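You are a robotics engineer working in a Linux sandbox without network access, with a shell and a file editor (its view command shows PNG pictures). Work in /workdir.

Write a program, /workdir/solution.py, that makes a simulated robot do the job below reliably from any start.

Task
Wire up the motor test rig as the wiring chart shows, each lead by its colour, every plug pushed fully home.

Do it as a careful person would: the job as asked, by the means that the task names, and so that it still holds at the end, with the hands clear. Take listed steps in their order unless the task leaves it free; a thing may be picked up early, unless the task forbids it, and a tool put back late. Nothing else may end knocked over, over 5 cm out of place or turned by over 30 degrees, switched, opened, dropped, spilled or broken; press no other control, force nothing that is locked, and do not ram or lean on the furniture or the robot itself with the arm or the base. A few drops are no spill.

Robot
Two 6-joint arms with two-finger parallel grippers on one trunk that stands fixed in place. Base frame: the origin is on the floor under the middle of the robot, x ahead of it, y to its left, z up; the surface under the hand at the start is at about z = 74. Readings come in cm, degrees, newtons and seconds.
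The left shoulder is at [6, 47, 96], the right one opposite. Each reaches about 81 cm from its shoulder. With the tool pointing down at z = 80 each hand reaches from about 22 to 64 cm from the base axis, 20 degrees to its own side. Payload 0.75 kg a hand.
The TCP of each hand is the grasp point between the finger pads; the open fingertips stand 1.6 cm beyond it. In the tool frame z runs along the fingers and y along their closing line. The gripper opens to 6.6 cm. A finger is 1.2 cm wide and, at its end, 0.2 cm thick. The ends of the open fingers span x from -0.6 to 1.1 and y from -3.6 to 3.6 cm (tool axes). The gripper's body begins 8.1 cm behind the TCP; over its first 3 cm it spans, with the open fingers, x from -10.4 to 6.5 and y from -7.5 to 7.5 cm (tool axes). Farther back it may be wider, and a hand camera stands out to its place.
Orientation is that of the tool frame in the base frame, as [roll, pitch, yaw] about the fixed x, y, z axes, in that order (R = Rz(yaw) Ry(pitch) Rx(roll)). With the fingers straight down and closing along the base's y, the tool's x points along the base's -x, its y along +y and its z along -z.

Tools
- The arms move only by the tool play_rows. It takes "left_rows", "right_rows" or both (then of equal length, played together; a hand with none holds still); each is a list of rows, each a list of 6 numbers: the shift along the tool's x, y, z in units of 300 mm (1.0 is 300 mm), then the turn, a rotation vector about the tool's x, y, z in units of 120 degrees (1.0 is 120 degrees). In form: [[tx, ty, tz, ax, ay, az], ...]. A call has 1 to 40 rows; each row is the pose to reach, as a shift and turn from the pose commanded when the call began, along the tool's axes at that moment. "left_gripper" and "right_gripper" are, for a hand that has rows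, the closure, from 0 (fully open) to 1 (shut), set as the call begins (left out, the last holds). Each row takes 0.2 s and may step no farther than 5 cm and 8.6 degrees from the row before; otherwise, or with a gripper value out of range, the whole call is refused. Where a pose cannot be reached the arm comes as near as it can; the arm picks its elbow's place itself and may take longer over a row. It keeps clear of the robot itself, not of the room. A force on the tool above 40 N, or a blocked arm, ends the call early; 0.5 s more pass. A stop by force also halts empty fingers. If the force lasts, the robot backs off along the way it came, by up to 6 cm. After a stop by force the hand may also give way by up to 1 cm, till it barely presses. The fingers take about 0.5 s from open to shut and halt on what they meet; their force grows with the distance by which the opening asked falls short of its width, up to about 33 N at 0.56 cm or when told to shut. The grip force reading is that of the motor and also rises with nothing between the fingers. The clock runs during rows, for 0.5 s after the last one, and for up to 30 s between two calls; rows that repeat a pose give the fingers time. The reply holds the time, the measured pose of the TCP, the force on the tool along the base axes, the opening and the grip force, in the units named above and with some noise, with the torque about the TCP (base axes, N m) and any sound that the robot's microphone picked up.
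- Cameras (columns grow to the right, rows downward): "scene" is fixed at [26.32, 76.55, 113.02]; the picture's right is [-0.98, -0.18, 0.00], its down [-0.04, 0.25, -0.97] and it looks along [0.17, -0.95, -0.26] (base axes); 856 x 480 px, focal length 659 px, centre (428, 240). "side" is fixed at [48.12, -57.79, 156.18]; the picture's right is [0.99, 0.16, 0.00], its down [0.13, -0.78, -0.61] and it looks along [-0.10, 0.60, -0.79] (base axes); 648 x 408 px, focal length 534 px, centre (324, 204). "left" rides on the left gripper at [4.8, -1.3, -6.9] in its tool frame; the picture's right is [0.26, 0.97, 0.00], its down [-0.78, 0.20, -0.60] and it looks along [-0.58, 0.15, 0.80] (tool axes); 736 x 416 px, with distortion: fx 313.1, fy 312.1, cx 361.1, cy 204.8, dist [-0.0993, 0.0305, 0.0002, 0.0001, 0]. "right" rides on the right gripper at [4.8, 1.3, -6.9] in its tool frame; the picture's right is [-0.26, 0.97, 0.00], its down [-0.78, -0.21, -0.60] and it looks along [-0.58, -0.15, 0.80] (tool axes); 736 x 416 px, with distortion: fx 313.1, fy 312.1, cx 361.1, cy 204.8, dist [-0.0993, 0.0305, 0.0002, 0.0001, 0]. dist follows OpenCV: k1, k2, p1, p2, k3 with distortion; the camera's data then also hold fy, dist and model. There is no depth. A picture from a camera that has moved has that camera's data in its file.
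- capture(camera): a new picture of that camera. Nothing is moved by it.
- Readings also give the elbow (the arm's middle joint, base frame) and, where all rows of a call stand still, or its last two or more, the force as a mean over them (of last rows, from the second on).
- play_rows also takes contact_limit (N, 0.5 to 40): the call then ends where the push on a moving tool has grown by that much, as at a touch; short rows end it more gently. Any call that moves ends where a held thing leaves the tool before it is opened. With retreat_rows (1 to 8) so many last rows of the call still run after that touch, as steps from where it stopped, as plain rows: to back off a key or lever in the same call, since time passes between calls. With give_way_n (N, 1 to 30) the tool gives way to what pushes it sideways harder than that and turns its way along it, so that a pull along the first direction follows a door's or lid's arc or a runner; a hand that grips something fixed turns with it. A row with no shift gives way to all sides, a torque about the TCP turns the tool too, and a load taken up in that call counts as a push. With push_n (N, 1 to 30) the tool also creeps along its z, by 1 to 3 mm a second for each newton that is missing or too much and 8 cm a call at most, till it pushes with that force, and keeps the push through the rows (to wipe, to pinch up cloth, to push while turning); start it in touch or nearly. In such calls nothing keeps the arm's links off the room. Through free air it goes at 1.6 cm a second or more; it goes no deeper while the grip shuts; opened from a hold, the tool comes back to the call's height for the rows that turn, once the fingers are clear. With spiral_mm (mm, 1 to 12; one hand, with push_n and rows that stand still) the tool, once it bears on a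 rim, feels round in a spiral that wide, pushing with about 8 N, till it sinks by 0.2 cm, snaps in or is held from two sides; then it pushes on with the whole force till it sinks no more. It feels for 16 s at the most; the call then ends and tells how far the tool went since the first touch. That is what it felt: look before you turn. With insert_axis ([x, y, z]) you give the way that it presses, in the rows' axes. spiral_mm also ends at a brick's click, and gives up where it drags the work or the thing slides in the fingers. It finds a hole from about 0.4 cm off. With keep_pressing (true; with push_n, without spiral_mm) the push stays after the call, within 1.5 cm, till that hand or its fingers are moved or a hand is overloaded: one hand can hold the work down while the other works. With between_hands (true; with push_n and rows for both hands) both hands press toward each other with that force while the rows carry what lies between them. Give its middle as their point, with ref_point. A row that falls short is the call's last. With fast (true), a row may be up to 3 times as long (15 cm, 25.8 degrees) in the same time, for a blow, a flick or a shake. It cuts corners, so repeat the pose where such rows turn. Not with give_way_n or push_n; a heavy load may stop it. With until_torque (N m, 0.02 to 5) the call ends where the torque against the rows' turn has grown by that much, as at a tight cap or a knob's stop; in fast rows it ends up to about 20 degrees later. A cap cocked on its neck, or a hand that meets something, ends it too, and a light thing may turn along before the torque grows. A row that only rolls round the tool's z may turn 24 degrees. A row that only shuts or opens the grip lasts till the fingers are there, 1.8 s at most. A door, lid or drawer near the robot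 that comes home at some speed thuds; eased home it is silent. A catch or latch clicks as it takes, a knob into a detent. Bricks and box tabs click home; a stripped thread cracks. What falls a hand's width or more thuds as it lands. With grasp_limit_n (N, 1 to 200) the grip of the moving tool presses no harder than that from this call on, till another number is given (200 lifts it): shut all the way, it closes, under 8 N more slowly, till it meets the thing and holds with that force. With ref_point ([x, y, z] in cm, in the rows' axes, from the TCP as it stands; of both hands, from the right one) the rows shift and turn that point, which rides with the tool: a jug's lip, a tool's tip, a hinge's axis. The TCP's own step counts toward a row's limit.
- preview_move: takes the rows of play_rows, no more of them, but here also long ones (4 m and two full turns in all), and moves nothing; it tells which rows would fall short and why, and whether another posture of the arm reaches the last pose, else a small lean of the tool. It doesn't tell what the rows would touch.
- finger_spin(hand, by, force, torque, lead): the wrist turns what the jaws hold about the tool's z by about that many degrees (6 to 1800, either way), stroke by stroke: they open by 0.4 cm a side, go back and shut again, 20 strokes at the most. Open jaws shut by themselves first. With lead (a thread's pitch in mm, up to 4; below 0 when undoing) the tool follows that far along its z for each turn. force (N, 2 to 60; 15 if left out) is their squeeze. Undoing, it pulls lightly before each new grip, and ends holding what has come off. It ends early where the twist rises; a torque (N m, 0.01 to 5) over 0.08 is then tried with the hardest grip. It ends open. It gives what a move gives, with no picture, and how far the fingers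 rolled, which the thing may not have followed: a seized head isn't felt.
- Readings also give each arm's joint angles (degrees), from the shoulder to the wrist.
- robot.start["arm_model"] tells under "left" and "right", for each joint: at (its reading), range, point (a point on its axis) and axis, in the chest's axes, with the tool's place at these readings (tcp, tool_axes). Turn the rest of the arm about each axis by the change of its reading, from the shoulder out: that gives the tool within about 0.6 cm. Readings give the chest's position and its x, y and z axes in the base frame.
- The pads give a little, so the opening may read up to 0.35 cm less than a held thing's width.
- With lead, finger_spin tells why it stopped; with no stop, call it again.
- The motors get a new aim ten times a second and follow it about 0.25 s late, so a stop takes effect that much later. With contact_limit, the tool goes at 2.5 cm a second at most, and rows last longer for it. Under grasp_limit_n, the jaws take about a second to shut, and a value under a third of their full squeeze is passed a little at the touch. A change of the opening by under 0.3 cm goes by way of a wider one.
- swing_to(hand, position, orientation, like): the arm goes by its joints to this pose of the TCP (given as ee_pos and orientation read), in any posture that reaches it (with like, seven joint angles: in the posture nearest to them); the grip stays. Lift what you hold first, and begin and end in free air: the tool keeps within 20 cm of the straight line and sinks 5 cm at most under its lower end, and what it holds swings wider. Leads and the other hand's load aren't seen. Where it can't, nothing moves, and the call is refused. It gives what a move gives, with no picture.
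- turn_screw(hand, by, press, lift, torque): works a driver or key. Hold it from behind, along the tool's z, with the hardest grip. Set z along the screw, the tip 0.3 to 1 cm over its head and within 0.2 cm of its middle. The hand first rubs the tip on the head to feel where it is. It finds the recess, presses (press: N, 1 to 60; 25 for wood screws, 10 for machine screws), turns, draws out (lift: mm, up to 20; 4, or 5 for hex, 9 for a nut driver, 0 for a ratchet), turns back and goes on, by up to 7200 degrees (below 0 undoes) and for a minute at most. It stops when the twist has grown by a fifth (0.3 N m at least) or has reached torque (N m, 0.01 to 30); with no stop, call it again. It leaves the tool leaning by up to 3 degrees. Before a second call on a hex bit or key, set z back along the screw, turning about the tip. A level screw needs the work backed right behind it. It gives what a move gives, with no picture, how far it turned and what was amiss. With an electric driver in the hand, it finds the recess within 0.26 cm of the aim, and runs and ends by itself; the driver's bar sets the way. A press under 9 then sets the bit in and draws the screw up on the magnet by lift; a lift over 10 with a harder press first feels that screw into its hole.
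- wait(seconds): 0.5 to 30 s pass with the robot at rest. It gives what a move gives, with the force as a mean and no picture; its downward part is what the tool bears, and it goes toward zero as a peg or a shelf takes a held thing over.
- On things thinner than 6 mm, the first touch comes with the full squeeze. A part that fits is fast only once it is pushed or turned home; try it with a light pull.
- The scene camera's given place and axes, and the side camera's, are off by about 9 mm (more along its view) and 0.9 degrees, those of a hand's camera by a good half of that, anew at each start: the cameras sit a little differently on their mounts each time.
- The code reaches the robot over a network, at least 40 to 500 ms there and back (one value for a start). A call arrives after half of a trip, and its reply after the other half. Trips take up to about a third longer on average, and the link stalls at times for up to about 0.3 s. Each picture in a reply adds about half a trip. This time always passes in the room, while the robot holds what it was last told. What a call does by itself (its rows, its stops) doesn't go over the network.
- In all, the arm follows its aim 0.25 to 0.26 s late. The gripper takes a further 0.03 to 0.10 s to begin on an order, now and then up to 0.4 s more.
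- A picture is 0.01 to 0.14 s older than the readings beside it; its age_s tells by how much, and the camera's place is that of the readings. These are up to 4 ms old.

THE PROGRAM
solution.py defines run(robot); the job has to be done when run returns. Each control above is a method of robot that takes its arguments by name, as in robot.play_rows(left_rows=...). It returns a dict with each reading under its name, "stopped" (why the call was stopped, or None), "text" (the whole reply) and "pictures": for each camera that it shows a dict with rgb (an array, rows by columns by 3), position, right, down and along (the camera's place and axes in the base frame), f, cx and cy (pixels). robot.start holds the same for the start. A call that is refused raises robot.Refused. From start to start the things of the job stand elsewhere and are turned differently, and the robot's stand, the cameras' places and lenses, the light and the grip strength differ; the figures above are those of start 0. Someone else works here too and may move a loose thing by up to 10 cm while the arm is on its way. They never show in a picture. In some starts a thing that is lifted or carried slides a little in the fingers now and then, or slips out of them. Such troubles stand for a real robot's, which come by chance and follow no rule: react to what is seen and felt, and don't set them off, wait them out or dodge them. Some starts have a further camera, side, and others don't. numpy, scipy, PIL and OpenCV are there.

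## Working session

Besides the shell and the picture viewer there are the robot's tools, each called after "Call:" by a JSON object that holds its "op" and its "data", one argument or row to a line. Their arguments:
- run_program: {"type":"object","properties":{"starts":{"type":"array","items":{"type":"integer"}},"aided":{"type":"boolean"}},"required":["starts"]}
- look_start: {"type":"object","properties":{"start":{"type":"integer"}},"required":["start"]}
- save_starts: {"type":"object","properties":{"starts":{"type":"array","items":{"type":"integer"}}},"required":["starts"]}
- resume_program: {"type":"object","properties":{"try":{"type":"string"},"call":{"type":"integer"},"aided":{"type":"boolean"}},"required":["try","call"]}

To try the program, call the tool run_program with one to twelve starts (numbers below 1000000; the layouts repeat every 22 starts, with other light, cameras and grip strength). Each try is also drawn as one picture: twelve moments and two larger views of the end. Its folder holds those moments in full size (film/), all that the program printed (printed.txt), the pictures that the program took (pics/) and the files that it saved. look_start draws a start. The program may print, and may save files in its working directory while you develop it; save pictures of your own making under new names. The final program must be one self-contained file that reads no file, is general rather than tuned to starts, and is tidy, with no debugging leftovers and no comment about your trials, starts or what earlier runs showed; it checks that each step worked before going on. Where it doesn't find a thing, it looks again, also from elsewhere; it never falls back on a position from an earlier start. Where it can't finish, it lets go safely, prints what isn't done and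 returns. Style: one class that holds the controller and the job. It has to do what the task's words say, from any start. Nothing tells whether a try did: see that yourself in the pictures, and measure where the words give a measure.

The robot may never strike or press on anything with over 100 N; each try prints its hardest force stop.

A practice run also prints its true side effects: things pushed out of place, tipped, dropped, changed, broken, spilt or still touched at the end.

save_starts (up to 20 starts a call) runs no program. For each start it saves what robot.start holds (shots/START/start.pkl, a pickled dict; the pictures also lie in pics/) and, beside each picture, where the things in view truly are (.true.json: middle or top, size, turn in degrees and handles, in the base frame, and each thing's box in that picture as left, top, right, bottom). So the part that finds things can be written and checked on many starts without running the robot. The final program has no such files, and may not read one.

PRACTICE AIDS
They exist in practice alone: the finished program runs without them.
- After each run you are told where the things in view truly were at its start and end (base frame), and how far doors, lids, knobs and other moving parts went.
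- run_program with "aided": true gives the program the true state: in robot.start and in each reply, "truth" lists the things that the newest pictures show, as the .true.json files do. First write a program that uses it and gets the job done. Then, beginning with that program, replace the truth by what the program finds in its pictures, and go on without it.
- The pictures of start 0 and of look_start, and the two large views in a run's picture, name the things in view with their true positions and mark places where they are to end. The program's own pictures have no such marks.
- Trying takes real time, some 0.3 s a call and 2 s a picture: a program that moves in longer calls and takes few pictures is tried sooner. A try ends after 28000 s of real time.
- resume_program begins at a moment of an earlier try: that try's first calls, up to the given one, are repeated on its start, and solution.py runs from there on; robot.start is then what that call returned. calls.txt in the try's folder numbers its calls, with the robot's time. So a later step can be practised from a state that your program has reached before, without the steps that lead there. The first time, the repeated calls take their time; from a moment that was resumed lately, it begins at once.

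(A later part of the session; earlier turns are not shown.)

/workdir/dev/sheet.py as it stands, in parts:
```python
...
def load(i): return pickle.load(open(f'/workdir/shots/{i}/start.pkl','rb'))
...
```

View /workdir/v/scene0.jpg

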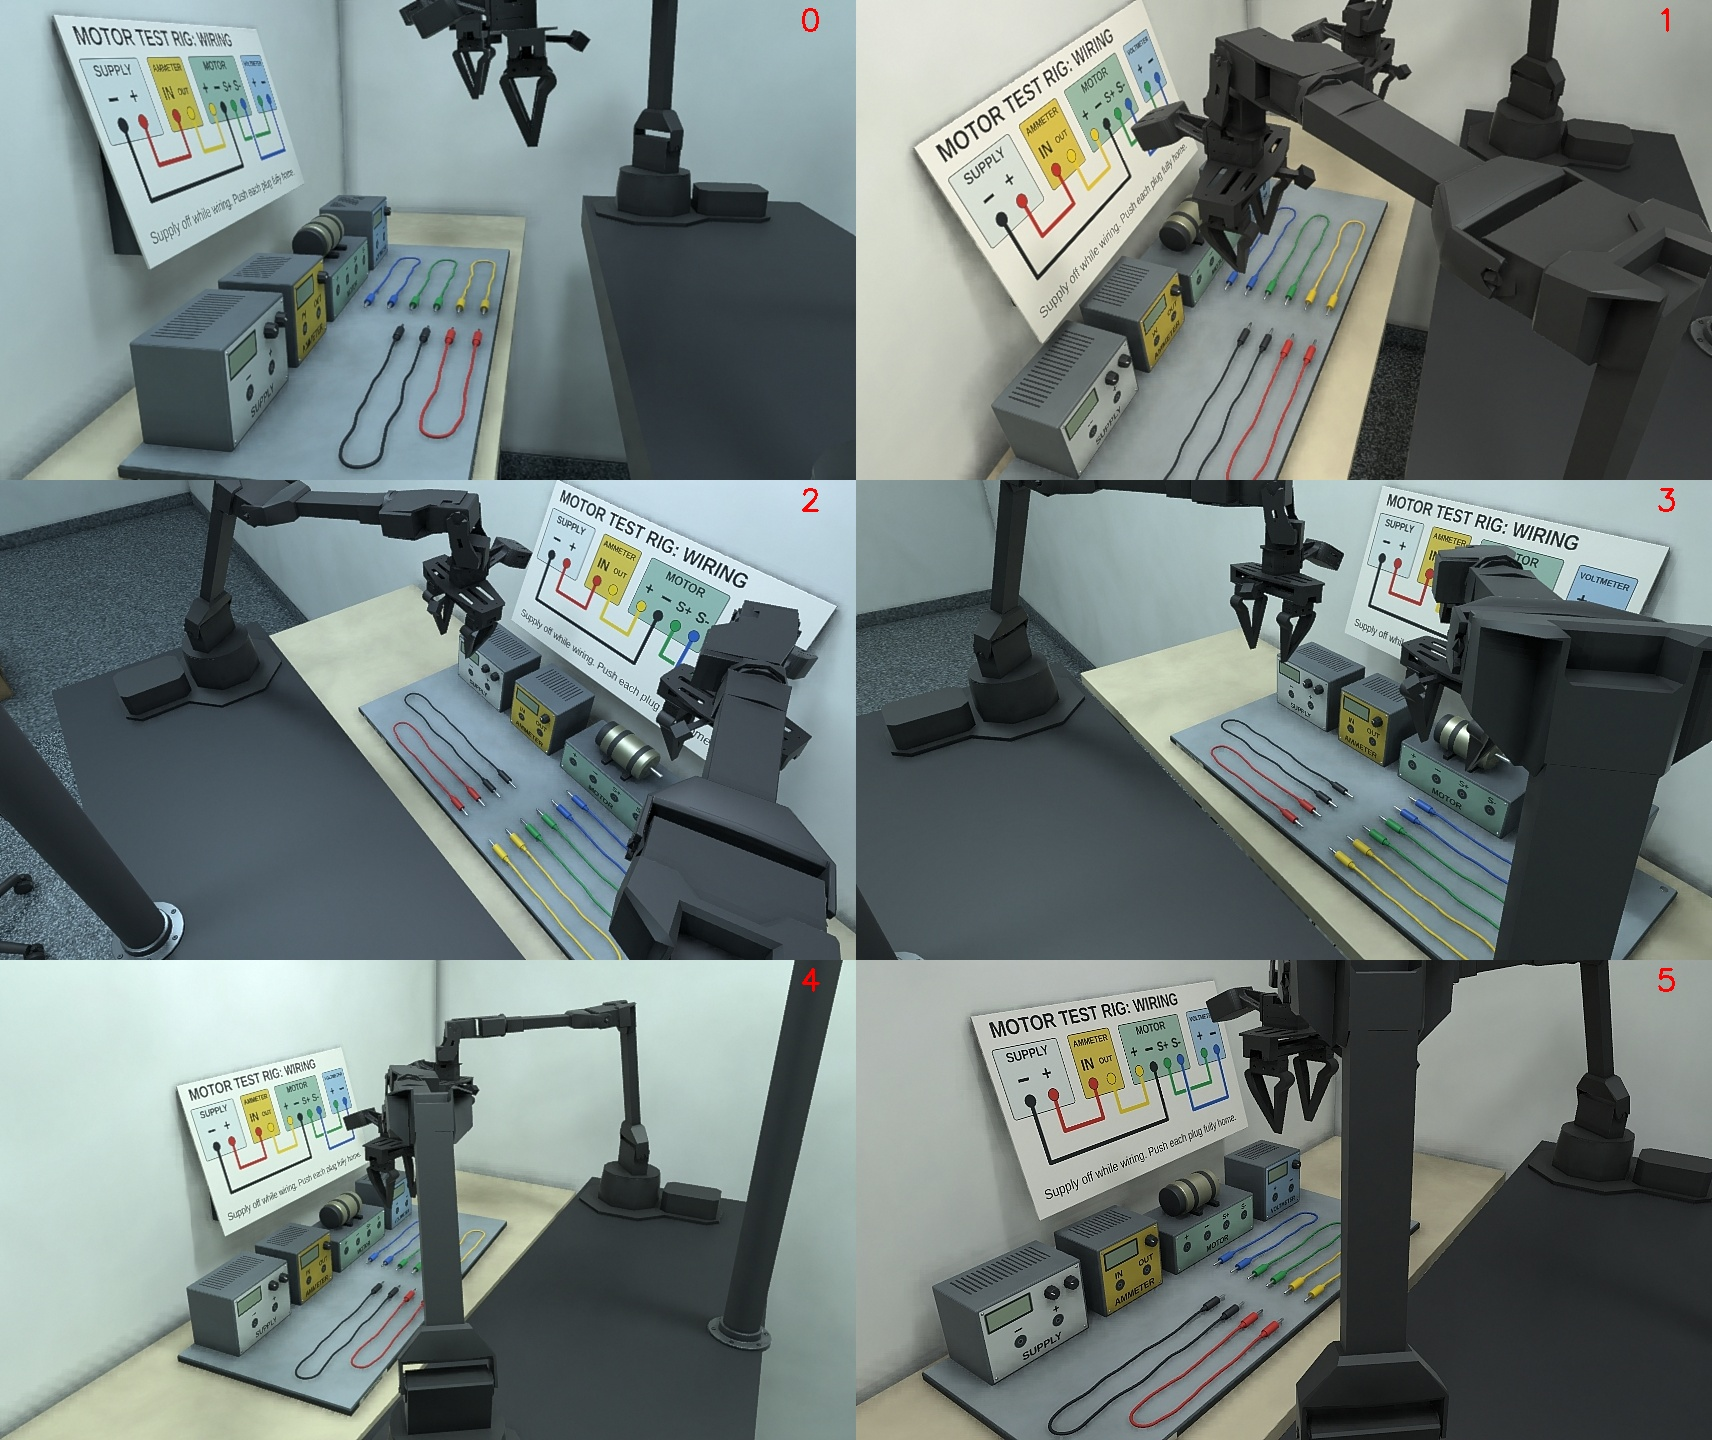

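View /workdir/v/scene6.jpg

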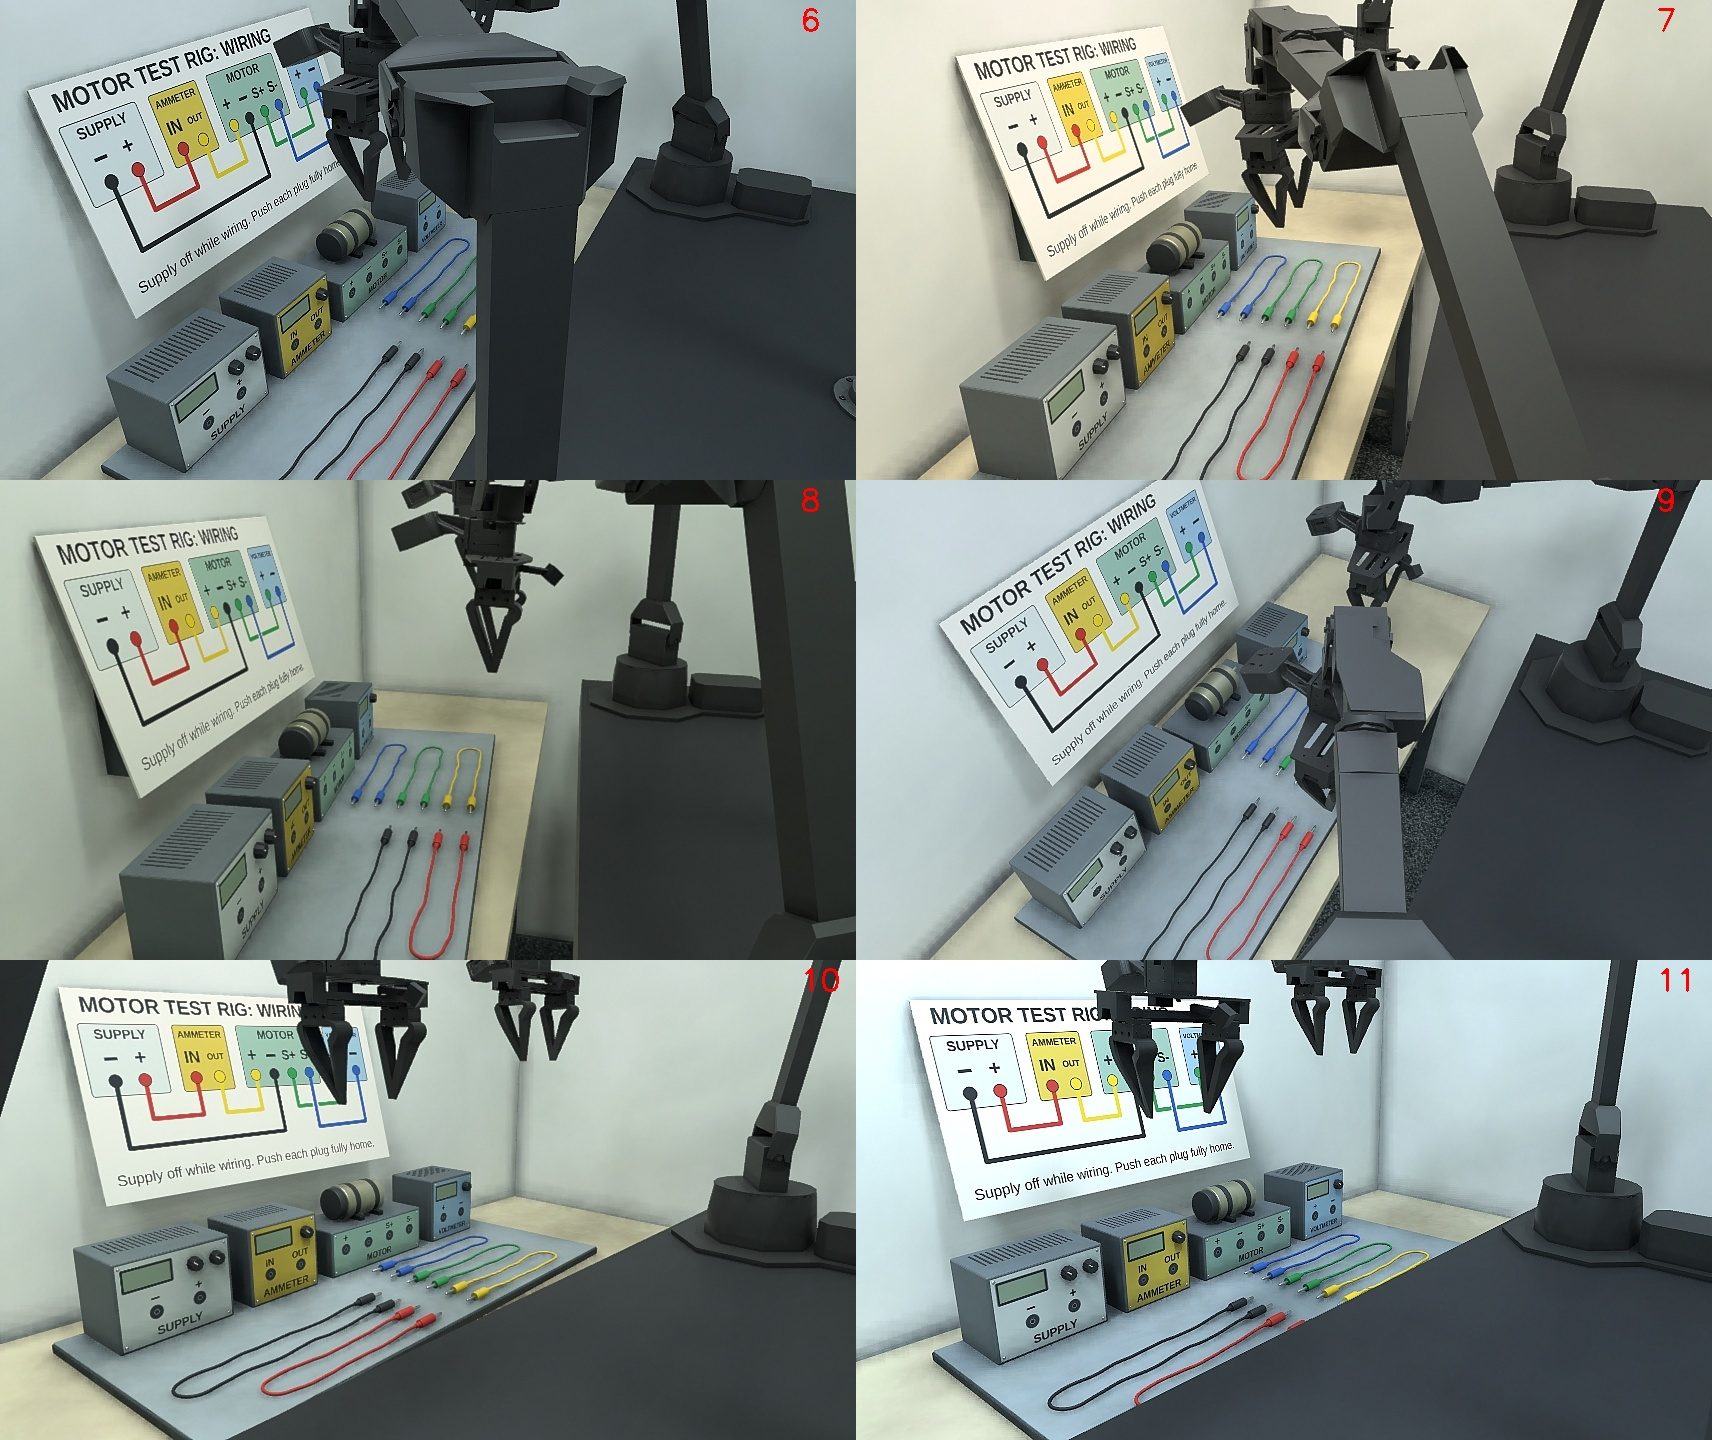

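View /workdir/v/scene12.jpg

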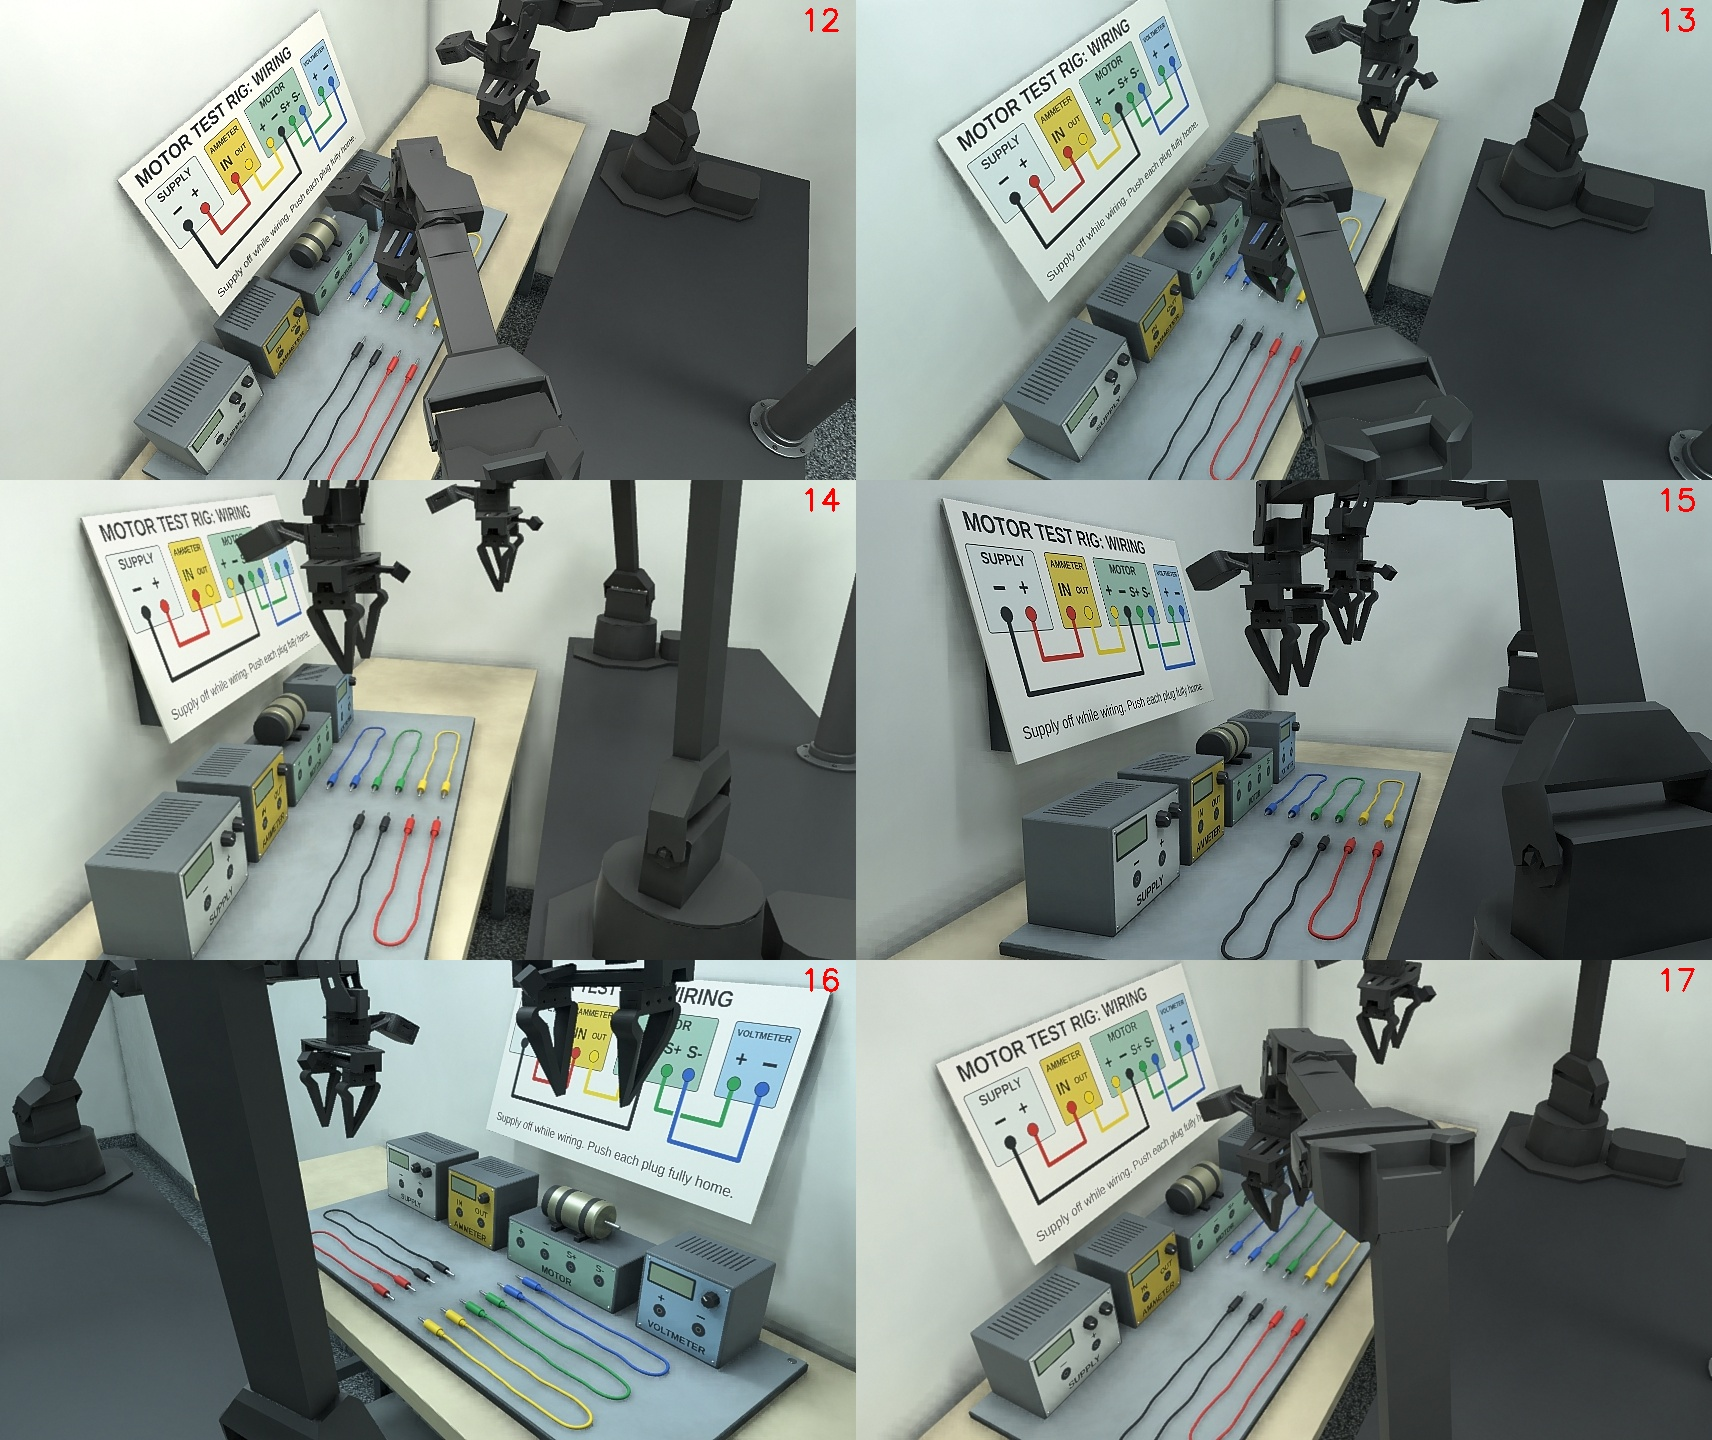

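```bash
cd /workdir; cat > dev/t1.py <<'E'
import json, numpy as np, glob
np.set_printoptions(precision=1, suppress=True, linewidth=200)
for i in range(26):
    T={}
    for f in glob.glob(f'shots/{i}/pics/*.true.json'):
        for x in json.load(open(f))['things']:
            T[(x['name'],tuple(x['centre']))]=x
    rig=[x for x in T.values() if 'rig' in x['name']][0]
    a=np.radians(rig['yaw']+90); R=np.array([[np.cos(a),-np.sin(a),0],[np.sin(a),np.cos(a),0],[0,0,1]])
    out=[]
    for x in sorted(T.values(),key=lambda x:(x['name'],x['centre'][0])):
        if 'plug' in x['name']:
            p=R.T@(np.array(x['centre'])-rig['centre'])
            out.append(f"{x['name'][:3]} {p[0]:.1f},{p[1]:.1f}")
    print(i,' | '.join(out), {k[0] for k in T if 'plug' not in k[0] and 'lead' not in k[0]})
E
python3 dev/t1.py
```

```text
0 bla -7.3,5.2 | bla -3.7,5.3 | blu -0.3,-5.3 | blu 3.3,-5.3 | gre -7.3,-5.4 | gre -3.7,-5.4 | red -14.3,5.2 | red -10.7,5.2 | yel -14.3,-5.4 | yel -10.6,-5.4 {'motor test rig'}
1 bla -7.3,5.3 | bla -3.7,5.3 | blu -0.2,-5.2 | blu 3.3,-5.2 | gre -7.2,-5.3 | gre -3.6,-5.3 | red -14.3,5.4 | red -10.7,5.3 | yel -14.2,-5.3 | yel -10.6,-5.3 {'motor test rig'}
2 bla -7.3,5.3 | bla -3.7,5.3 | blu -0.3,-5.3 | blu 3.3,-5.3 | gre -7.3,-5.3 | gre -3.7,-5.3 | red -14.3,5.3 | red -10.7,5.3 | yel -14.3,-5.3 | yel -10.7,-5.3 {'motor test rig'}
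3 bla -7.3,5.3 | bla -3.7,5.3 | blu -0.4,-5.3 | blu 3.2,-5.4 | gre -7.4,-5.3 | gre -3.8,-5.3 | red -14.3,5.4 | red -10.7,5.3 | yel -14.4,-5.3 | yel -10.8,-5.2 {'motor test rig'}
4 bla -7.3,5.3 | bla -3.7,5.3 | blu -0.4,-5.3 | blu 3.2,-5.3 | gre -7.4,-5.3 | gre -3.8,-5.3 | red -14.4,5.3 | red -10.8,5.3 | yel -14.4,-5.3 | yel -10.7,-5.3 {'motor test rig'}
5 bla -7.2,5.4 | bla -3.6,5.3 | blu -0.3,-5.3 | blu 3.3,-5.3 | gre -7.3,-5.3 | gre -3.7,-5.2 | red -14.2,5.4 | red -10.6,5.3 | yel -14.3,-5.2 | yel -10.7,-5.2 {'motor test rig'}
6 bla -7.3,5.3 | bla -3.7,5.2 | blu -0.3,-5.3 | blu 3.3,-5.3 | gre -7.3,-5.3 | gre -3.7,-5.4 | red -14.3,5.4 | red -10.7,5.3 | yel -14.3,-5.3 | yel -10.7,-5.3 {'motor test rig'}
7 bla -7.3,5.3 | bla -3.7,5.2 | blu -0.3,-5.4 | blu 3.3,-5.3 | gre -7.3,-5.3 | gre -3.7,-5.4 | red -14.3,5.2 | red -10.7,5.2 | yel -14.3,-5.4 | yel -10.7,-5.4 {'motor test rig'}
8 bla -7.3,5.4 | bla -3.6,5.3 | blu -0.4,-5.3 | blu 3.3,-5.3 | gre -7.4,-5.3 | gre -3.8,-5.3 | red -14.3,5.4 | red -10.7,5.4 | yel -14.4,-5.2 | yel -10.8,-5.2 {'motor test rig'}
9 bla -7.3,5.3 | bla -3.7,5.3 | blu -0.4,-5.3 | blu 3.2,-5.3 | gre -7.4,-5.3 | gre -3.8,-5.3 | red -14.3,5.4 | red -10.7,5.4 | yel -14.4,-5.2 | yel -10.8,-5.2 {'motor test rig'}
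10 bla -7.2,5.4 | bla -3.6,5.4 | blu -0.4,-5.3 | blu 3.2,-5.3 | gre -7.4,-5.2 | gre -3.8,-5.2 | red -14.3,5.4 | red -10.7,5.4 | yel -14.4,-5.2 | yel -10.7,-5.2 {'motor test rig'}
11 bla -7.2,5.3 | bla -3.7,5.3 | blu -0.4,-5.3 | blu 3.2,-5.3 | gre -7.4,-5.3 | gre -3.7,-5.3 | red -14.3,5.4 | red -10.7,5.4 | yel -14.4,-5.3 | yel -10.7,-5.2 {'motor test rig'}
12 bla -7.2,5.4 | bla -3.6,5.4 | blu -0.3,-5.3 | blu 3.3,-5.3 | gre -7.3,-5.2 | gre -3.7,-5.2 | red -14.3,5.4 | red -10.7,5.4 | yel -14.3,-5.2 | yel -10.7,-5.2 {'motor test rig'}
13 bla -7.3,5.3 | bla -3.7,5.3 | blu -0.3,-5.3 | blu 3.3,-5.3 | gre -7.3,-5.3 | gre -3.7,-5.3 | red -14.3,5.3 | red -10.7,5.3 | yel -14.3,-5.3 | yel -10.7,-5.3 {'motor test rig'}
14 bla -7.4,5.3 | bla -3.8,5.2 | blu -0.4,-5.3 | blu 3.3,-5.3 | gre -7.3,-5.3 | gre -3.7,-5.3 | red -14.3,5.3 | red -10.7,5.3 | yel -14.3,-5.4 | yel -10.7,-5.3 {'motor test rig'}
15 bla -7.2,5.4 | bla -3.6,5.4 | blu -0.3,-5.3 | blu 3.3,-5.3 | gre -7.3,-5.2 | gre -3.7,-5.2 | red -14.2,5.5 | red -10.6,5.4 | yel -14.3,-5.2 | yel -10.7,-5.2 {'motor test rig'}
16 bla -7.3,5.3 | bla -3.7,5.3 | blu -0.4,-5.3 | blu 3.2,-5.3 | gre -7.4,-5.3 | gre -3.7,-5.3 | red -14.3,5.3 | red -10.7,5.3 | yel -14.4,-5.3 | yel -10.7,-5.3 {'motor test rig'}
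17 bla -7.3,5.2 | bla -3.7,5.3 | blu -0.2,-5.3 | blu 3.4,-5.3 | gre -7.2,-5.4 | gre -3.6,-5.3 | red -14.3,5.2 | red -10.7,5.2 | yel -14.2,-5.4 | yel -10.6,-5.4 {'motor test rig'}
18 bla -7.3,5.3 | bla -3.7,5.2 | blu -0.2,-5.3 | blu 3.4,-5.2 | gre -7.2,-5.3 | gre -3.6,-5.4 | red -14.3,5.3 | red -10.7,5.2 | yel -14.2,-5.3 | yel -10.6,-5.4 {'motor test rig'}
19 bla -7.3,5.3 | bla -3.7,5.3 | blu -0.3,-5.3 | blu 3.3,-5.4 | gre -7.4,-5.3 | gre -3.7,-5.3 | red -14.3,5.4 | red -10.7,5.4 | yel -14.4,-5.2 | yel -10.7,-5.3 {'motor test rig'}
20 bla -7.3,5.3 | bla -3.7,5.3 | blu -0.3,-5.3 | blu 3.3,-5.3 | gre -7.3,-5.3 | gre -3.7,-5.3 | red -14.3,5.3 | red -10.7,5.3 | yel -14.3,-5.3 | yel -10.7,-5.3 {'motor test rig'}
21 bla -7.3,5.3 | bla -3.7,5.3 | blu -0.3,-5.3 | blu 3.3,-5.3 | gre -7.3,-5.3 | gre -3.6,-5.3 | red -14.3,5.4 | red -10.7,5.3 | yel -14.3,-5.4 | yel -10.6,-5.3 {'motor test rig'}
22 bla -7.3,5.2 | bla -3.7,5.3 | blu -0.3,-5.3 | blu 3.3,-5.3 | gre -7.3,-5.4 | gre -3.7,-5.4 | red -14.3,5.2 | red -10.7,5.2 | yel -14.3,-5.4 | yel -10.6,-5.4 {'motor test rig'}
23 bla -7.3,5.3 | bla -3.7,5.3 | blu -0.2,-5.2 | blu 3.3,-5.2 | gre -7.2,-5.3 | gre -3.6,-5.3 | red -14.3,5.4 | red -10.7,5.3 | yel -14.2,-5.3 | yel -10.6,-5.3 {'motor test rig'}
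24 bla -7.3,5.3 | bla -3.7,5.3 | blu -0.3,-5.3 | blu 3.3,-5.3 | gre -7.3,-5.3 | gre -3.7,-5.3 | red -14.3,5.3 | red -10.7,5.3 | yel -14.3,-5.3 | yel -10.7,-5.3 {'motor test rig'}
25 bla -7.3,5.3 | bla -3.7,5.3 | blu -0.4,-5.3 | blu 3.2,-5.4 | gre -7.4,-5.3 | gre -3.8,-5.3 | red -14.3,5.4 | red -10.7,5.4 | yel -14.4,-5.3 | yel -10.8,-5.2 {'motor test rig'}
```

```bash
cd /workdir; cat > solution.py <<'E'
import numpy as np, pickle, os, time, sys
from scipy.spatial.transform import Rotation as Rot
np.set_printoptions(precision=2, suppress=True, linewidth=200)
def Rm(rpy): return Rot.from_euler('xyz',rpy,degrees=True).as_matrix()
def tool(yaw,pitch,roll=0):
    return Rot.from_euler('z',yaw,degrees=True).as_matrix()@Rot.from_euler('x',roll,degrees=True).as_matrix()@Rot.from_euler('y',-pitch,degrees=True).as_matrix()@np.diag([-1.,1,-1])
class C:
    def __init__(s,robot):
        s.r=robot; s.last=robot.start; s.log=[]
        s.cmd={h:(np.array(s.last[h+'_ee_pos']),Rm(s.last[h+'_orientation'])) for h in('left','right')}
    def go(s,h,p,R,step=2.5,hold=1,**kw):
        p=np.array(p,float); p0,R0=s.cmd[h]
        d=R0.T@(p-p0); w=Rot.from_matrix(R0.T@R).as_rotvec()
        n=int(max(1,np.ceil(np.linalg.norm(d)/step),np.ceil(np.degrees(np.linalg.norm(w))/7)))
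        rows=[list(d*k/n/30)+list(np.degrees(w)*k/n/120) for k in range(1,n+1)]
        rows+= [rows[-1]]*hold
        t=time.time()
        s.last=s.r.play_rows(**{h+'_rows':[[float(x) for x in r] for r in rows]},**kw)
        s.cmd[h]=(p,R)
        m=np.array(s.last[h+'_ee_pos']); e=np.degrees(Rot.from_matrix(Rm(s.last[h+'_orientation'])@R.T).as_rotvec())
        print(h,'to',p,'err',m-p,e,'F',s.last[h+'_wrist_force'],s.last['stopped'],'clock',s.last['clock'],'real',round(time.time()-t,1),list(s.last.get('pictures',{})),s.last[h+'_joint angles'])
        return s.last
    def cap(s,c):
        t=time.time()
        r=s.r.capture(camera=c); s.log.append((c,r)); print('cap',c,round(time.time()-t,1)); return r
def run(robot):
    print(os.getcwd(), os.path.exists('/workdir/dev'), [a for a in dir(robot) if not a.startswith('__')])
    c=C(robot)
    r=c.go('left',[35,25,100],tool(0,20)); print(r['text'], list(r))
    r=c.cap('left'); print(r['text'], list(r))
    for y in (15,5,-5):
        c.go('left',[42,y,84],tool(0,25)); c.cap('left')
    c.go('left',[35,25,100],tool(0,20))
    for y in (-36,-26,-16):
        c.go('right',[42,y,84],tool(0,25)); c.cap('right')
    c.go('right',[42,-16,84],tool(0,25),right_gripper=0.82,hold=4); c.cap('right'); print(c.last['text'])
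    c.go('right',[42,-16,84],tool(0,25),right_gripper=1,hold=4); c.cap('right'); print(c.last['text'])
    c.cap('scene')
    for k in range(1,8): c.go('right',[42,-16+0.1*k,84],tool(0,25))
    for k in range(1,8): c.go('right',[42,-16+0.7,84+0.1*k],tool(0,25))
    for k in range(1,8): c.go('right',[42,-16+0.7-0.1*k,84.7],tool(0,25))
    for k in range(1,8): c.go('right',[42,-16,84.7-0.1*k],tool(0,25))
    pickle.dump(c.log,open('log.pkl','wb'))
E
```

```text
(no output)
```

Call:
{"op": "run_program", "data": {
  "starts": [0],
  "aided": true
}}

```text
start 0: the program ran to its end; ended at 52 s after 48 calls; force stops 0; side effects: none; picture: runs/003_start0/film.png
truly, at the start (base frame, cm): red test lead middle [35.6, 10.3, 75.7]; red plug middle [33.8, -3.1, 76.0], turned 180.0 degrees; red plug middle [37.4, -3.1, 76.0], turned 1.0 degrees; yellow test lead middle [35.7, -27.1, 75.7]; yellow plug middle [33.8, -13.7, 76.0], turned 0.0 degrees; yellow plug middle [37.5, -13.7, 76.0], turned 180.0 degrees; black test lead middle [42.6, 13.4, 75.6]; black plug middle [40.8, -3.1, 76.0], turned 0.0 degrees; black plug middle [44.4, -3.0, 76.0], turned 0.0 degrees; green test lead middle [42.7, -27.0, 75.7]; green plug middle [40.8, -13.7, 76.0], turned 177.0 degrees; green plug middle [44.4, -13.7, 76.0], turned 180.0 degrees; blue test lead middle [49.7, -27.0, 75.7]; blue plug middle [47.8, -13.6, 76.0], turned 180.0 degrees; blue plug middle [51.4, -13.6, 76.0], turned 179.0 degrees; motor test rig middle [48.1, -8.3, 81.0], turned -90.0 degrees
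truly, at the end (base frame, cm): red test lead middle [35.6, 10.3, 75.7]; red plug middle [33.8, -3.1, 76.0], turned 180.0 degrees; red plug middle [37.4, -3.1, 76.0], turned 1.0 degrees; yellow test lead middle [35.7, -27.1, 75.7]; yellow plug middle [33.8, -13.7, 76.0], turned 0.0 degrees; yellow plug middle [37.5, -13.7, 76.0], turned 180.0 degrees; black test lead middle [42.6, 13.4, 75.6]; black plug middle [40.8, -3.1, 76.0], turned 0.0 degrees; black plug middle [44.4, -3.0, 76.0], turned 0.0 degrees; green test lead middle [42.7, -27.0, 75.7]; green plug middle [40.8, -13.7, 76.0], turned 177.0 degrees; green plug middle [44.4, -13.7, 76.0], turned 180.0 degrees; blue test lead middle [49.7, -27.0, 75.7]; blue plug middle [47.8, -13.6, 76.0], turned 180.0 degrees; blue plug middle [51.4, -13.6, 76.0], turned 179.0 degrees; motor test rig middle [48.1, -8.3, 81.0], turned -90.0 degrees
 [] [49.0, 25.1, 0.0, 102.0, -29.9, 40.1, 70.0]
right to [ 42.  -15.3  84.7] err [ 0.05 -0.08 -0.24] [-0.27  0.   -0.13] F [-0.4, -1.6, -1.6] None clock 38.0 real 1.1 [] [49.0, 25.1, 0.0, 102.0, -29.9, 40.1, 70.0]
right to [ 42.  -15.4  84.7] err [ 0.05  0.02 -0.24] [-0.27  0.   -0.13] F [1.5, 2.8, -0.4] None clock 39.0 real 1.2 [] [49.0, 25.1, 0.0, 102.0, -29.9, 40.2, 70.0]
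right to [ 42.  -15.5  84.7] err [ 0.04  0.1  -0.24] [-0.27  0.   -0.13] F [2.8, 6.5, 0.1] None clock 40.0 real 1.4 [] [49.0, 25.1, 0.0, 102.0, -29.9, 40.1, 70.0]
right to [ 42.  -15.6  84.7] err [ 0.04  0.11 -0.28] [-0.36  0.1  -0.07] F [5.3, 7.4, -0.7] None clock 41.1 real 0.9 [] [48.9, 25.1, 0.0, 102.1, -29.9, 40.1, 69.8]
right to [ 42.  -15.7  84.7] err [ 0.04  0.1  -0.36] [-0.45  0.1  -0.11] F [5.7, 8.8, 0.1] None clock 42.1 real 0.9 [] [48.8, 25.1, 0.0, 102.3, -29.9, 40.1, 69.8]
right to [ 42.  -15.8  84.7] err [ 0.02  0.06 -0.48] [-0.54  0.2  -0.15] F [7.0, 9.1, -1.5] None clock 43.1 real 1.0 [] [48.7, 25.0, 0.0, 102.5, -29.9, 40.0, 69.8]
right to [ 42.  -15.9  84.7] err [ 0.04  0.04 -0.53] [-0.64  0.3  -0.19] F [6.8, 9.4, -1.2] None clock 44.1 real 0.9 [] [48.5, 25.0, 0.0, 102.6, -29.9, 39.8, 69.6]
right to [ 42.  -16.   84.7] err [ 0.    0.03 -0.64] [-0.64  0.4  -0.19] F [7.7, 10.0, -1.0] None clock 45.1 real 1.3 [] [48.5, 25.0, 0.0, 102.9, -29.9, 39.7, 69.6]
right to [ 42.  -16.   84.6] err [ 0.01  0.01 -0.54] [-0.64  0.4  -0.19] F [5.8, 9.4, -2.0] None clock 46.2 real 1.0 [] [48.4, 25.0, 0.0, 102.9, -29.9, 39.7, 69.6]
right to [ 42.  -16.   84.5] err [-0.04 -0.05 -0.46] [-0.73  0.4  -0.14] F [6.5, 7.5, -1.7] None clock 47.2 real 0.8 [] [48.4, 25.0, 0.0, 103.1, -30.0, 39.6, 69.6]
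right to [ 42.  -16.   84.4] err [-0.01 -0.02 -0.35] [-0.64  0.3   0.01] F [6.2, 8.1, -1.1] None clock 48.2 real 0.8 [] [48.4, 25.0, 0.0, 103.1, -30.1, 39.4, 69.6]
right to [ 42.  -16.   84.3] err [ 0.06  0.03 -0.24] [-0.45  0.1   0.09] F [5.6, 5.7, -0.3] None clock 49.2 real 0.8 [] [48.4, 25.0, 0.0, 103.1, -30.3, 39.2, 69.7]
right to [ 42.  -16.   84.2] err [ 0.08  0.03 -0.14] [-0.36  0.1   0.03] F [4.4, 5.5, 0.7] None clock 50.2 real 1.4 [] [48.4, 25.0, 0.0, 103.2, -30.4, 39.1, 70.0]
right to [ 42.  -16.   84.1] err [ 0.11  0.08 -0.05] [-0.18 -0.1   0.12] F [4.3, 6.0, 1.9] None clock 51.2 real 0.9 [] [48.4, 25.0, 0.0, 103.3, -30.6, 38.8, 70.1]
right to [ 42. -16.  84.] err [0.1  0.06 0.03] [-0.27 -0.1   0.07] F [3.7, 5.5, 2.7] None clock 52.2 real 0.9 [] [48.4, 25.0, 0.0, 103.3, -30.6, 38.8, 70.1]
```

```bash
cd /workdir; ls runs/003_start0 runs/003_start0/*/; cut -c1-220 runs/003_start0/printed.txt | head -110; head -8 runs/003_start0/calls.txt | cut -c1-200
```

```text
runs/003_start0:
calls.txt
film
film.png
log.pkl
pics
printed.txt
solution.py

runs/003_start0/film/:
00_0s.png
01_5s.png
02_13s.png
03_19s.png
04_24s.png
05_29s.png
06_29s.png
07_34s.png
08_39s.png
09_44s.png
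10_49s.png
11_52s.png

runs/003_start0/pics/:
000_left.json
000_left.png
000_right.json
000_right.png
000_scene.json
000_scene.png
000_side.json
000_side.png
002_left.json
002_left.png
005_left.json
005_left.png
007_left.json
007_left.png
009_left.json
009_left.png
013_right.json
013_right.png
015_right.json
015_right.png
018_right.json
018_right.png
020_right.json
020_right.png
022_right.json
022_right.png
023_scene.json
023_scene.png
/workdir/runs/003_start0 True ['Refused', '_answer', '_n', 'start']
left to [ 35.  25. 100.] err [-0.02 -0.26 -0.48] [-0.   0.8  0. ] F [7.4, -10.2, 3.3] None clock 2.5 real 1.6 [] [44.8, -6.1, 0.0, 111.8, -15.3, 61.4, 50.6]
clock: 2.5
left_ee_pos: [34.98, 24.74, 99.52]
left_orientation: [-180.0, 19.2, -180.0]
left_wrist_force: [7.4, -10.2, 3.3]
left_torque: [0.16, 0.31, 0.15]
left_grip_width: 6.6
left_gripper_force: 0.2
left_joint angles: [44.8, -6.1, 0.0, 111.8, -15.3, 61.4, 50.6]
left_elbow: [7.79, 45.03, 126.35]
right_ee_pos: [36.99, -27.79, 107.11]
right_orientation: [-179.7, -0.5, -179.9]
right_wrist_force: [1.2, 0.8, 1.8]
right_torque: [-0.17, 0.13, -0.02]
right_grip_width: 6.61
right_gripper_force: 0.1
right_joint angles: [31.7, 1.5, 0.0, 86.1, 0.1, 93.0, 31.6]
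right_elbow: [11.61, -43.24, 126.01]
left joints allow a turn about the tool's z of: [220.0, -120.0]
chest position: [0.01, -0.01, 96.01]
chest axes: [[1.0, 0.0, 0.0], [0.0, 1.0, 0.0], [0.0, 0.0, 1.0]] ['stopped', 'text', 'clock', 'left_ee_pos', 'left_orientation', 'left_wrist_force', 'left_torque', 'left_grip_width', 'left_gripper_force', 'left_joint angl
cap left 1.6
taken ['stopped', 'text', 'taken', 'truth', 'pictures']
left to [42. 15. 84.] err [-0.18  0.14  0.51] [-0.36  0.3   0.13] F [-8.1, 10.0, 2.4] None clock 5.2 real 2.0 [] [49.2, 24.9, 0.0, 102.1, -29.1, 39.9, 69.8]
cap left 1.7
left to [42.  5. 84.] err [0.1  0.07 0.47] [-0.27 -0.    0.17] F [-9.2, 15.7, 0.5] None clock 7.0 real 1.4 [] [56.5, 38.3, 0.0, 78.0, -26.3, 52.3, 70.9]
cap left 1.4
left to [42. -5. 84.] err [0.13 0.14 0.18] [-0.09 -0.    0.16] F [-12.6, 26.6, 0.3] None clock 8.8 real 1.2 [] [61.9, 60.3, 0.0, 36.3, -23.0, 72.5, 67.0]
cap left 1.4
left to [ 35.  25. 100.] err [-0.05 -0.28 -0.23] [-0.38  0.2  -0.24] F [7.0, -9.2, 1.4] None clock 12.7 real 2.6 [] [44.9, -6.7, 0.0, 112.1, -15.5, 61.0, 50.6]
right to [ 42. -36.  84.] err [0.22 0.39 0.5 ] [ 0.63 -0.7   0.1 ] F [2.4, 2.9, 6.2] None clock 15.7 real 2.7 [] [22.1, 7.6, 0.0, 130.9, -27.5, 19.4, 46.3]
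cap right 1.5
right to [ 42. -26.  84.] err [-0.12 -0.04  0.31] [ 0.36 -0.2  -0.03] F [-9.4, -8.9, 1.4] None clock 17.5 real 1.5 [] [37.3, 14.3, 0.0, 120.6, -32.3, 28.2, 63.8]
cap right 1.4
right to [ 42. -16.  84.] err [ 0.01 -0.27  0.41] [ 0.  -0.3  0.1] F [-8.8, -11.7, 2.3] None clock 19.3 real 1.5 [] [48.2, 24.0, 0.0, 104.2, -30.6, 38.5, 70.1]
cap right 1.7
right to [ 42. -16.  84.] err [ 0.04 -0.12  0.42] [ 0.09 -0.4  -0.26] F [-2.6, -5.2, 2.6] None clock 21.5 real 1.5 [] [48.3, 24.2, 0.0, 103.8, -30.7, 38.7, 70.5]
cap right 1.5
clock: 21.5
left_ee_pos: [34.9, 24.9, 99.71]
left_orientation: [-179.7, 19.6, 179.9]
left_wrist_force: [4.5, -3.5, -1.7]
left_mean force: [4.31, -4.35, -2.29]
left_torque: [-0.19, -0.26, -0.07]
left_grip_width: 6.6
left_gripper_force: 0.0
left_joint angles: [44.8, -6.9, 0.0, 112.3, -15.4, 61.1, 50.4]
left_elbow: [7.67, 45.36, 126.4]
right_ee_pos: [42.04, -16.12, 84.42]
right_orientation: [179.9, 25.4, 179.7]
right_wrist_force: [-2.6, -5.2, 2.6]
right_mean force: [-5.37, -7.08, 2.29]
right_torque: [0.0, 0.09, -0.07]
right_grip_width: 1.16
right_gripper_force: 0.2
right_joint angles: [48.3, 24.2, 0.0, 103.8, -30.7, 38.7, 70.5]
right_elbow: [17.85, -33.83, 120.83]
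right joints allow a turn about the tool's z of: [100.0, -240.0]
chest position: [0.01, -0.01, 96.01]
chest axes: [[1.0, 0.0, 0.0], [0.0, 1.0, 0.0], [0.0, 0.0, 1.0]]
right to [ 42. -16.  84.] err [ 0.03 -0.08  0.41] [ 0.18 -0.3  -0.42] F [-7.1, -8.2, 1.5] None clock 23.3 real 1.0 [] [48.3, 24.2, 0.0, 103.8, -30.5, 38.7, 70.5]
cap right 1.5
clock: 23.3
left_ee_pos: [34.89, 24.91, 99.72]
left_orientation: [-179.7, 19.6, 179.9]
left_wrist_force: [3.7, -4.6, -1.8]
left_mean force: [4.11, -3.81, -2.14]
left_torque: [-0.16, -0.21, -0.09]
left_grip_width: 6.6
left_gripper_force: 0.1
left_joint angles: [44.8, -6.9, 0.0, 112.3, -15.4, 61.1, 50.4]
left_elbow: [7.68, 45.54, 126.49]
right_ee_pos: [42.03, -16.08, 84.41]
right_orientation: [179.8, 25.3, 179.5]
right_wrist_force: [-7.1, -8.2, 1.5]
right_mean force: [-6.89, -8.41, 2.05]
right_torque: [0.2, -0.1, 0.13]
right_grip_width: 0.0
right_gripper_force: 25.6
right_joint angles: [48.3, 24.2, 0.0, 103.8, -30.5, 38.7, 70.5]
right_elbow: [17.85, -33.83, 120.83]
right joints allow a turn about the tool's z of: [100.0, -240.0]
chest position: [0.01, -0.01, 96.01]
chest axes: [[1.0, 0.0, 0.0], [0.0, 1.0, 0.0], [0.0, 0.0, 1.0]]
cap scene 1.2
right to [ 42.  -15.9  84. ] err [ 0.07 -0.17  0.42] [ 0.18 -0.3  -0.42] F [-8.0, -9.3, 1.1] None clock 24.8 real 0.9 [] [48.3, 24.2, 0.0, 103.7, -30.5, 38.7, 70.5]
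right to [ 42.  -15.8  84. ] err [ 0.07 -0.24  0.33] [ 0.09 -0.2  -0.46] F [-8.2, -9.4, 2.2] None clock 25.8 real 1.0 [] [48.3, 24.4, 0.0, 103.6, -30.5, 38.8, 70.5]
right to [ 42.  -15.7  84. ] err [ 0.05 -0.27  0.26] [ 0.09 -0.2  -0.26] F [-8.3, -11.5, 0.8] None clock 26.8 real 0.9 [] [48.4, 24.5, 0.0, 103.5, -30.5, 38.9, 70.5]
right to [ 42.  -15.6  84. ] err [ 0.11 -0.26  0.3 ] [ 0.09 -0.2  -0.36] F [-8.9, -10.8, 1.8] None clock 27.8 real 0.8 [] [48.5, 24.7, 0.0, 103.1, -30.5, 39.0, 70.5]
right to [ 42.  -15.5  84. ] err [ 0.08 -0.27  0.32] [ 0.09 -0.2  -0.36] F [-8.9, -10.4, 1.0] None clock 28.8 real 0.9 [] [48.6, 24.8, 0.0, 103.0, -30.4, 39.1, 70.5]
right to [ 42.  -15.4  84. ] err [ 0.02 -0.21  0.28] [-0.  -0.2 -0.2] F [-8.3, -11.0, 1.6] None clock 29.8 real 1.2 [] [48.8, 24.9, 0.0, 102.8, -30.4, 39.3, 70.5]
right to [ 42.  -15.3  84. ] err [ 0.   -0.18  0.3 ] [-0.  -0.2 -0.1] F [-8.1, -10.6, 1.6] None clock 30.8 real 0.8 [] [48.9, 25.0, 0.0, 102.6, -30.4, 39.4, 70.5]
right to [ 42.  -15.3  84.1] err [ 0.08 -0.09  0.26] [ 0.09 -0.2  -0.16] F [-6.1, -9.1, 0.5] None clock 31.9 real 0.9 [] [48.9, 25.0, 0.0, 102.4, -30.3, 39.5, 70.5]
right to [ 42.  -15.3  84.2] err [ 0.06 -0.11  0.15] [-0.  -0.1 -0.3] F [-6.7, -8.6, -0.8] None clock 32.9 real 0.9 [] [48.9, 25.1, 0.0, 102.3, -30.2, 39.7, 70.5]
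right to [ 42.  -15.3  84.3] err [ 0.07 -0.08  0.15] [-0.  -0.1 -0.4] F [-8.2, -9.3, 1.0] None clock 33.9 real 0.9 [] [48.9, 25.1, 0.0, 102.1, -30.1, 39.9, 70.5]
right to [ 42.  -15.3  84.4] err [ 0.08 -0.06  0.06] [-0.  -0.1 -0.4] F [-4.1, -4.9, -0.1] None clock 34.9 real 1.3 [] [48.9, 25.1, 0.0, 102.1, -30.0, 39.9, 70.4]
right to [ 42.  -15.3  84.5] err [ 0.05 -0.09 -0.05] [-0.09  0.   -0.34] F [-0.3, -1.9, 0.1] None clock 35.9 real 0.9 [] [48.9, 25.1, 0.0, 102.0, -29.9, 40.1, 70.2]
right to [ 42.  -15.3  84.6] err [ 0.05 -0.08 -0.15] [-0.27  0.   -0.13] F [-3.9, -5.0, -1.0] None clock 37.0 real 1.0 [] [49.0, 25.1, 0.0, 102.0, -29.9, 40.1, 70.0]
right to [ 42.  -15.3  84.7] err [ 0.05 -0.08 -0.24] [-0.27  0.   -0.13] F [-0.4, -1.6, -1.6] None clock 38.0 real 1.1 [] [49.0, 25.1, 0.0, 102.0, -29.9, 40.1, 70.0]
right to [ 42.  -15.4  84.7] err [ 0.05  0.02 -0.24] [-0.27  0.   -0.13] F [1.5, 2.8, -0.4] None clock 39.0 real 1.2 [] [49.0, 25.1, 0.0, 102.0, -29.9, 40.2, 70.0]
right to [ 42.  -15.5  84.7] err [ 0.04  0.1  -0.24] [-0.27  0.   -0.13] F [2.8, 6.5, 0.1] None clock 40.0 real 1.4 [] [49.0, 25.1, 0.0, 102.0, -29.9, 40.1, 70.0]
right to [ 42.  -15.6  84.7] err [ 0.04  0.11 -0.28] [-0.36  0.1  -0.07] F [5.3, 7.4, -0.7] None clock 41.1 real 0.9 [] [48.9, 25.1, 0.0, 102.1, -29.9, 40.1, 69.8]
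right to [ 42.  -15.7  84.7] err [ 0.04  0.1  -0.36] [-0.45  0.1  -0.11] F [5.7, 8.8, 0.1] None clock 42.1 real 0.9 [] [48.8, 25.1, 0.0, 102.3, -29.9, 40.1, 69.8]
right to [ 42.  -15.8  84.7] err [ 0.02  0.06 -0.48] [-0.54  0.2  -0.15] F [7.0, 9.1, -1.5] None clock 43.1 real 1.0 [] [48.7, 25.0, 0.0, 102.5, -29.9, 40.0, 69.8]
right to [ 42.  -15.9  84.7] err [ 0.04  0.04 -0.53] [-0.64  0.3  -0.19] F [6.8, 9.4, -1.2] None clock 44.1 real 0.9 [] [48.5, 25.0, 0.0, 102.6, -29.9, 39.8, 69.6]
right to [ 42.  -16.   84.7] err [ 0.    0.03 -0.64] [-0.64  0.4  -0.19] F [7.7, 10.0, -1.0] None clock 45.1 real 1.3 [] [48.5, 25.0, 0.0, 102.9, -29.9, 39.7, 69.6]
right to [ 42.  -16.   84.6] err [ 0.01  0.01 -0.54] [-0.64  0.4  -0.19] F [5.8, 9.4, -2.0] None clock 46.2 real 1.0 [] [48.4, 25.0, 0.0, 102.9, -29.9, 39.7, 69.6]
right to [ 42.  -16.   84.5] err [-0.04 -0.05 -0.46] [-0.73  0.4  -0.14] F [6.5, 7.5, -1.7] None clock 47.2 real 0.8 [] [48.4, 25.0, 0.0, 103.1, -30.0, 39.6, 69.6]
right to [ 42.  -16.   84.4] err [-0.01 -0.02 -0.35] [-0.64  0.3   0.01] F [6.2, 8.1, -1.1] None clock 48.2 real 0.8 [] [48.4, 25.0, 0.0, 103.1, -30.1, 39.4, 69.6]
1 2.5 s play_rows
2 2.6 s capture
3 5.2 s play_rows
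4 5.4 s capture
5 7.0 s play_rows
6 7.1 s capture
7 8.8 s play_rows
8 8.9 s capture
```

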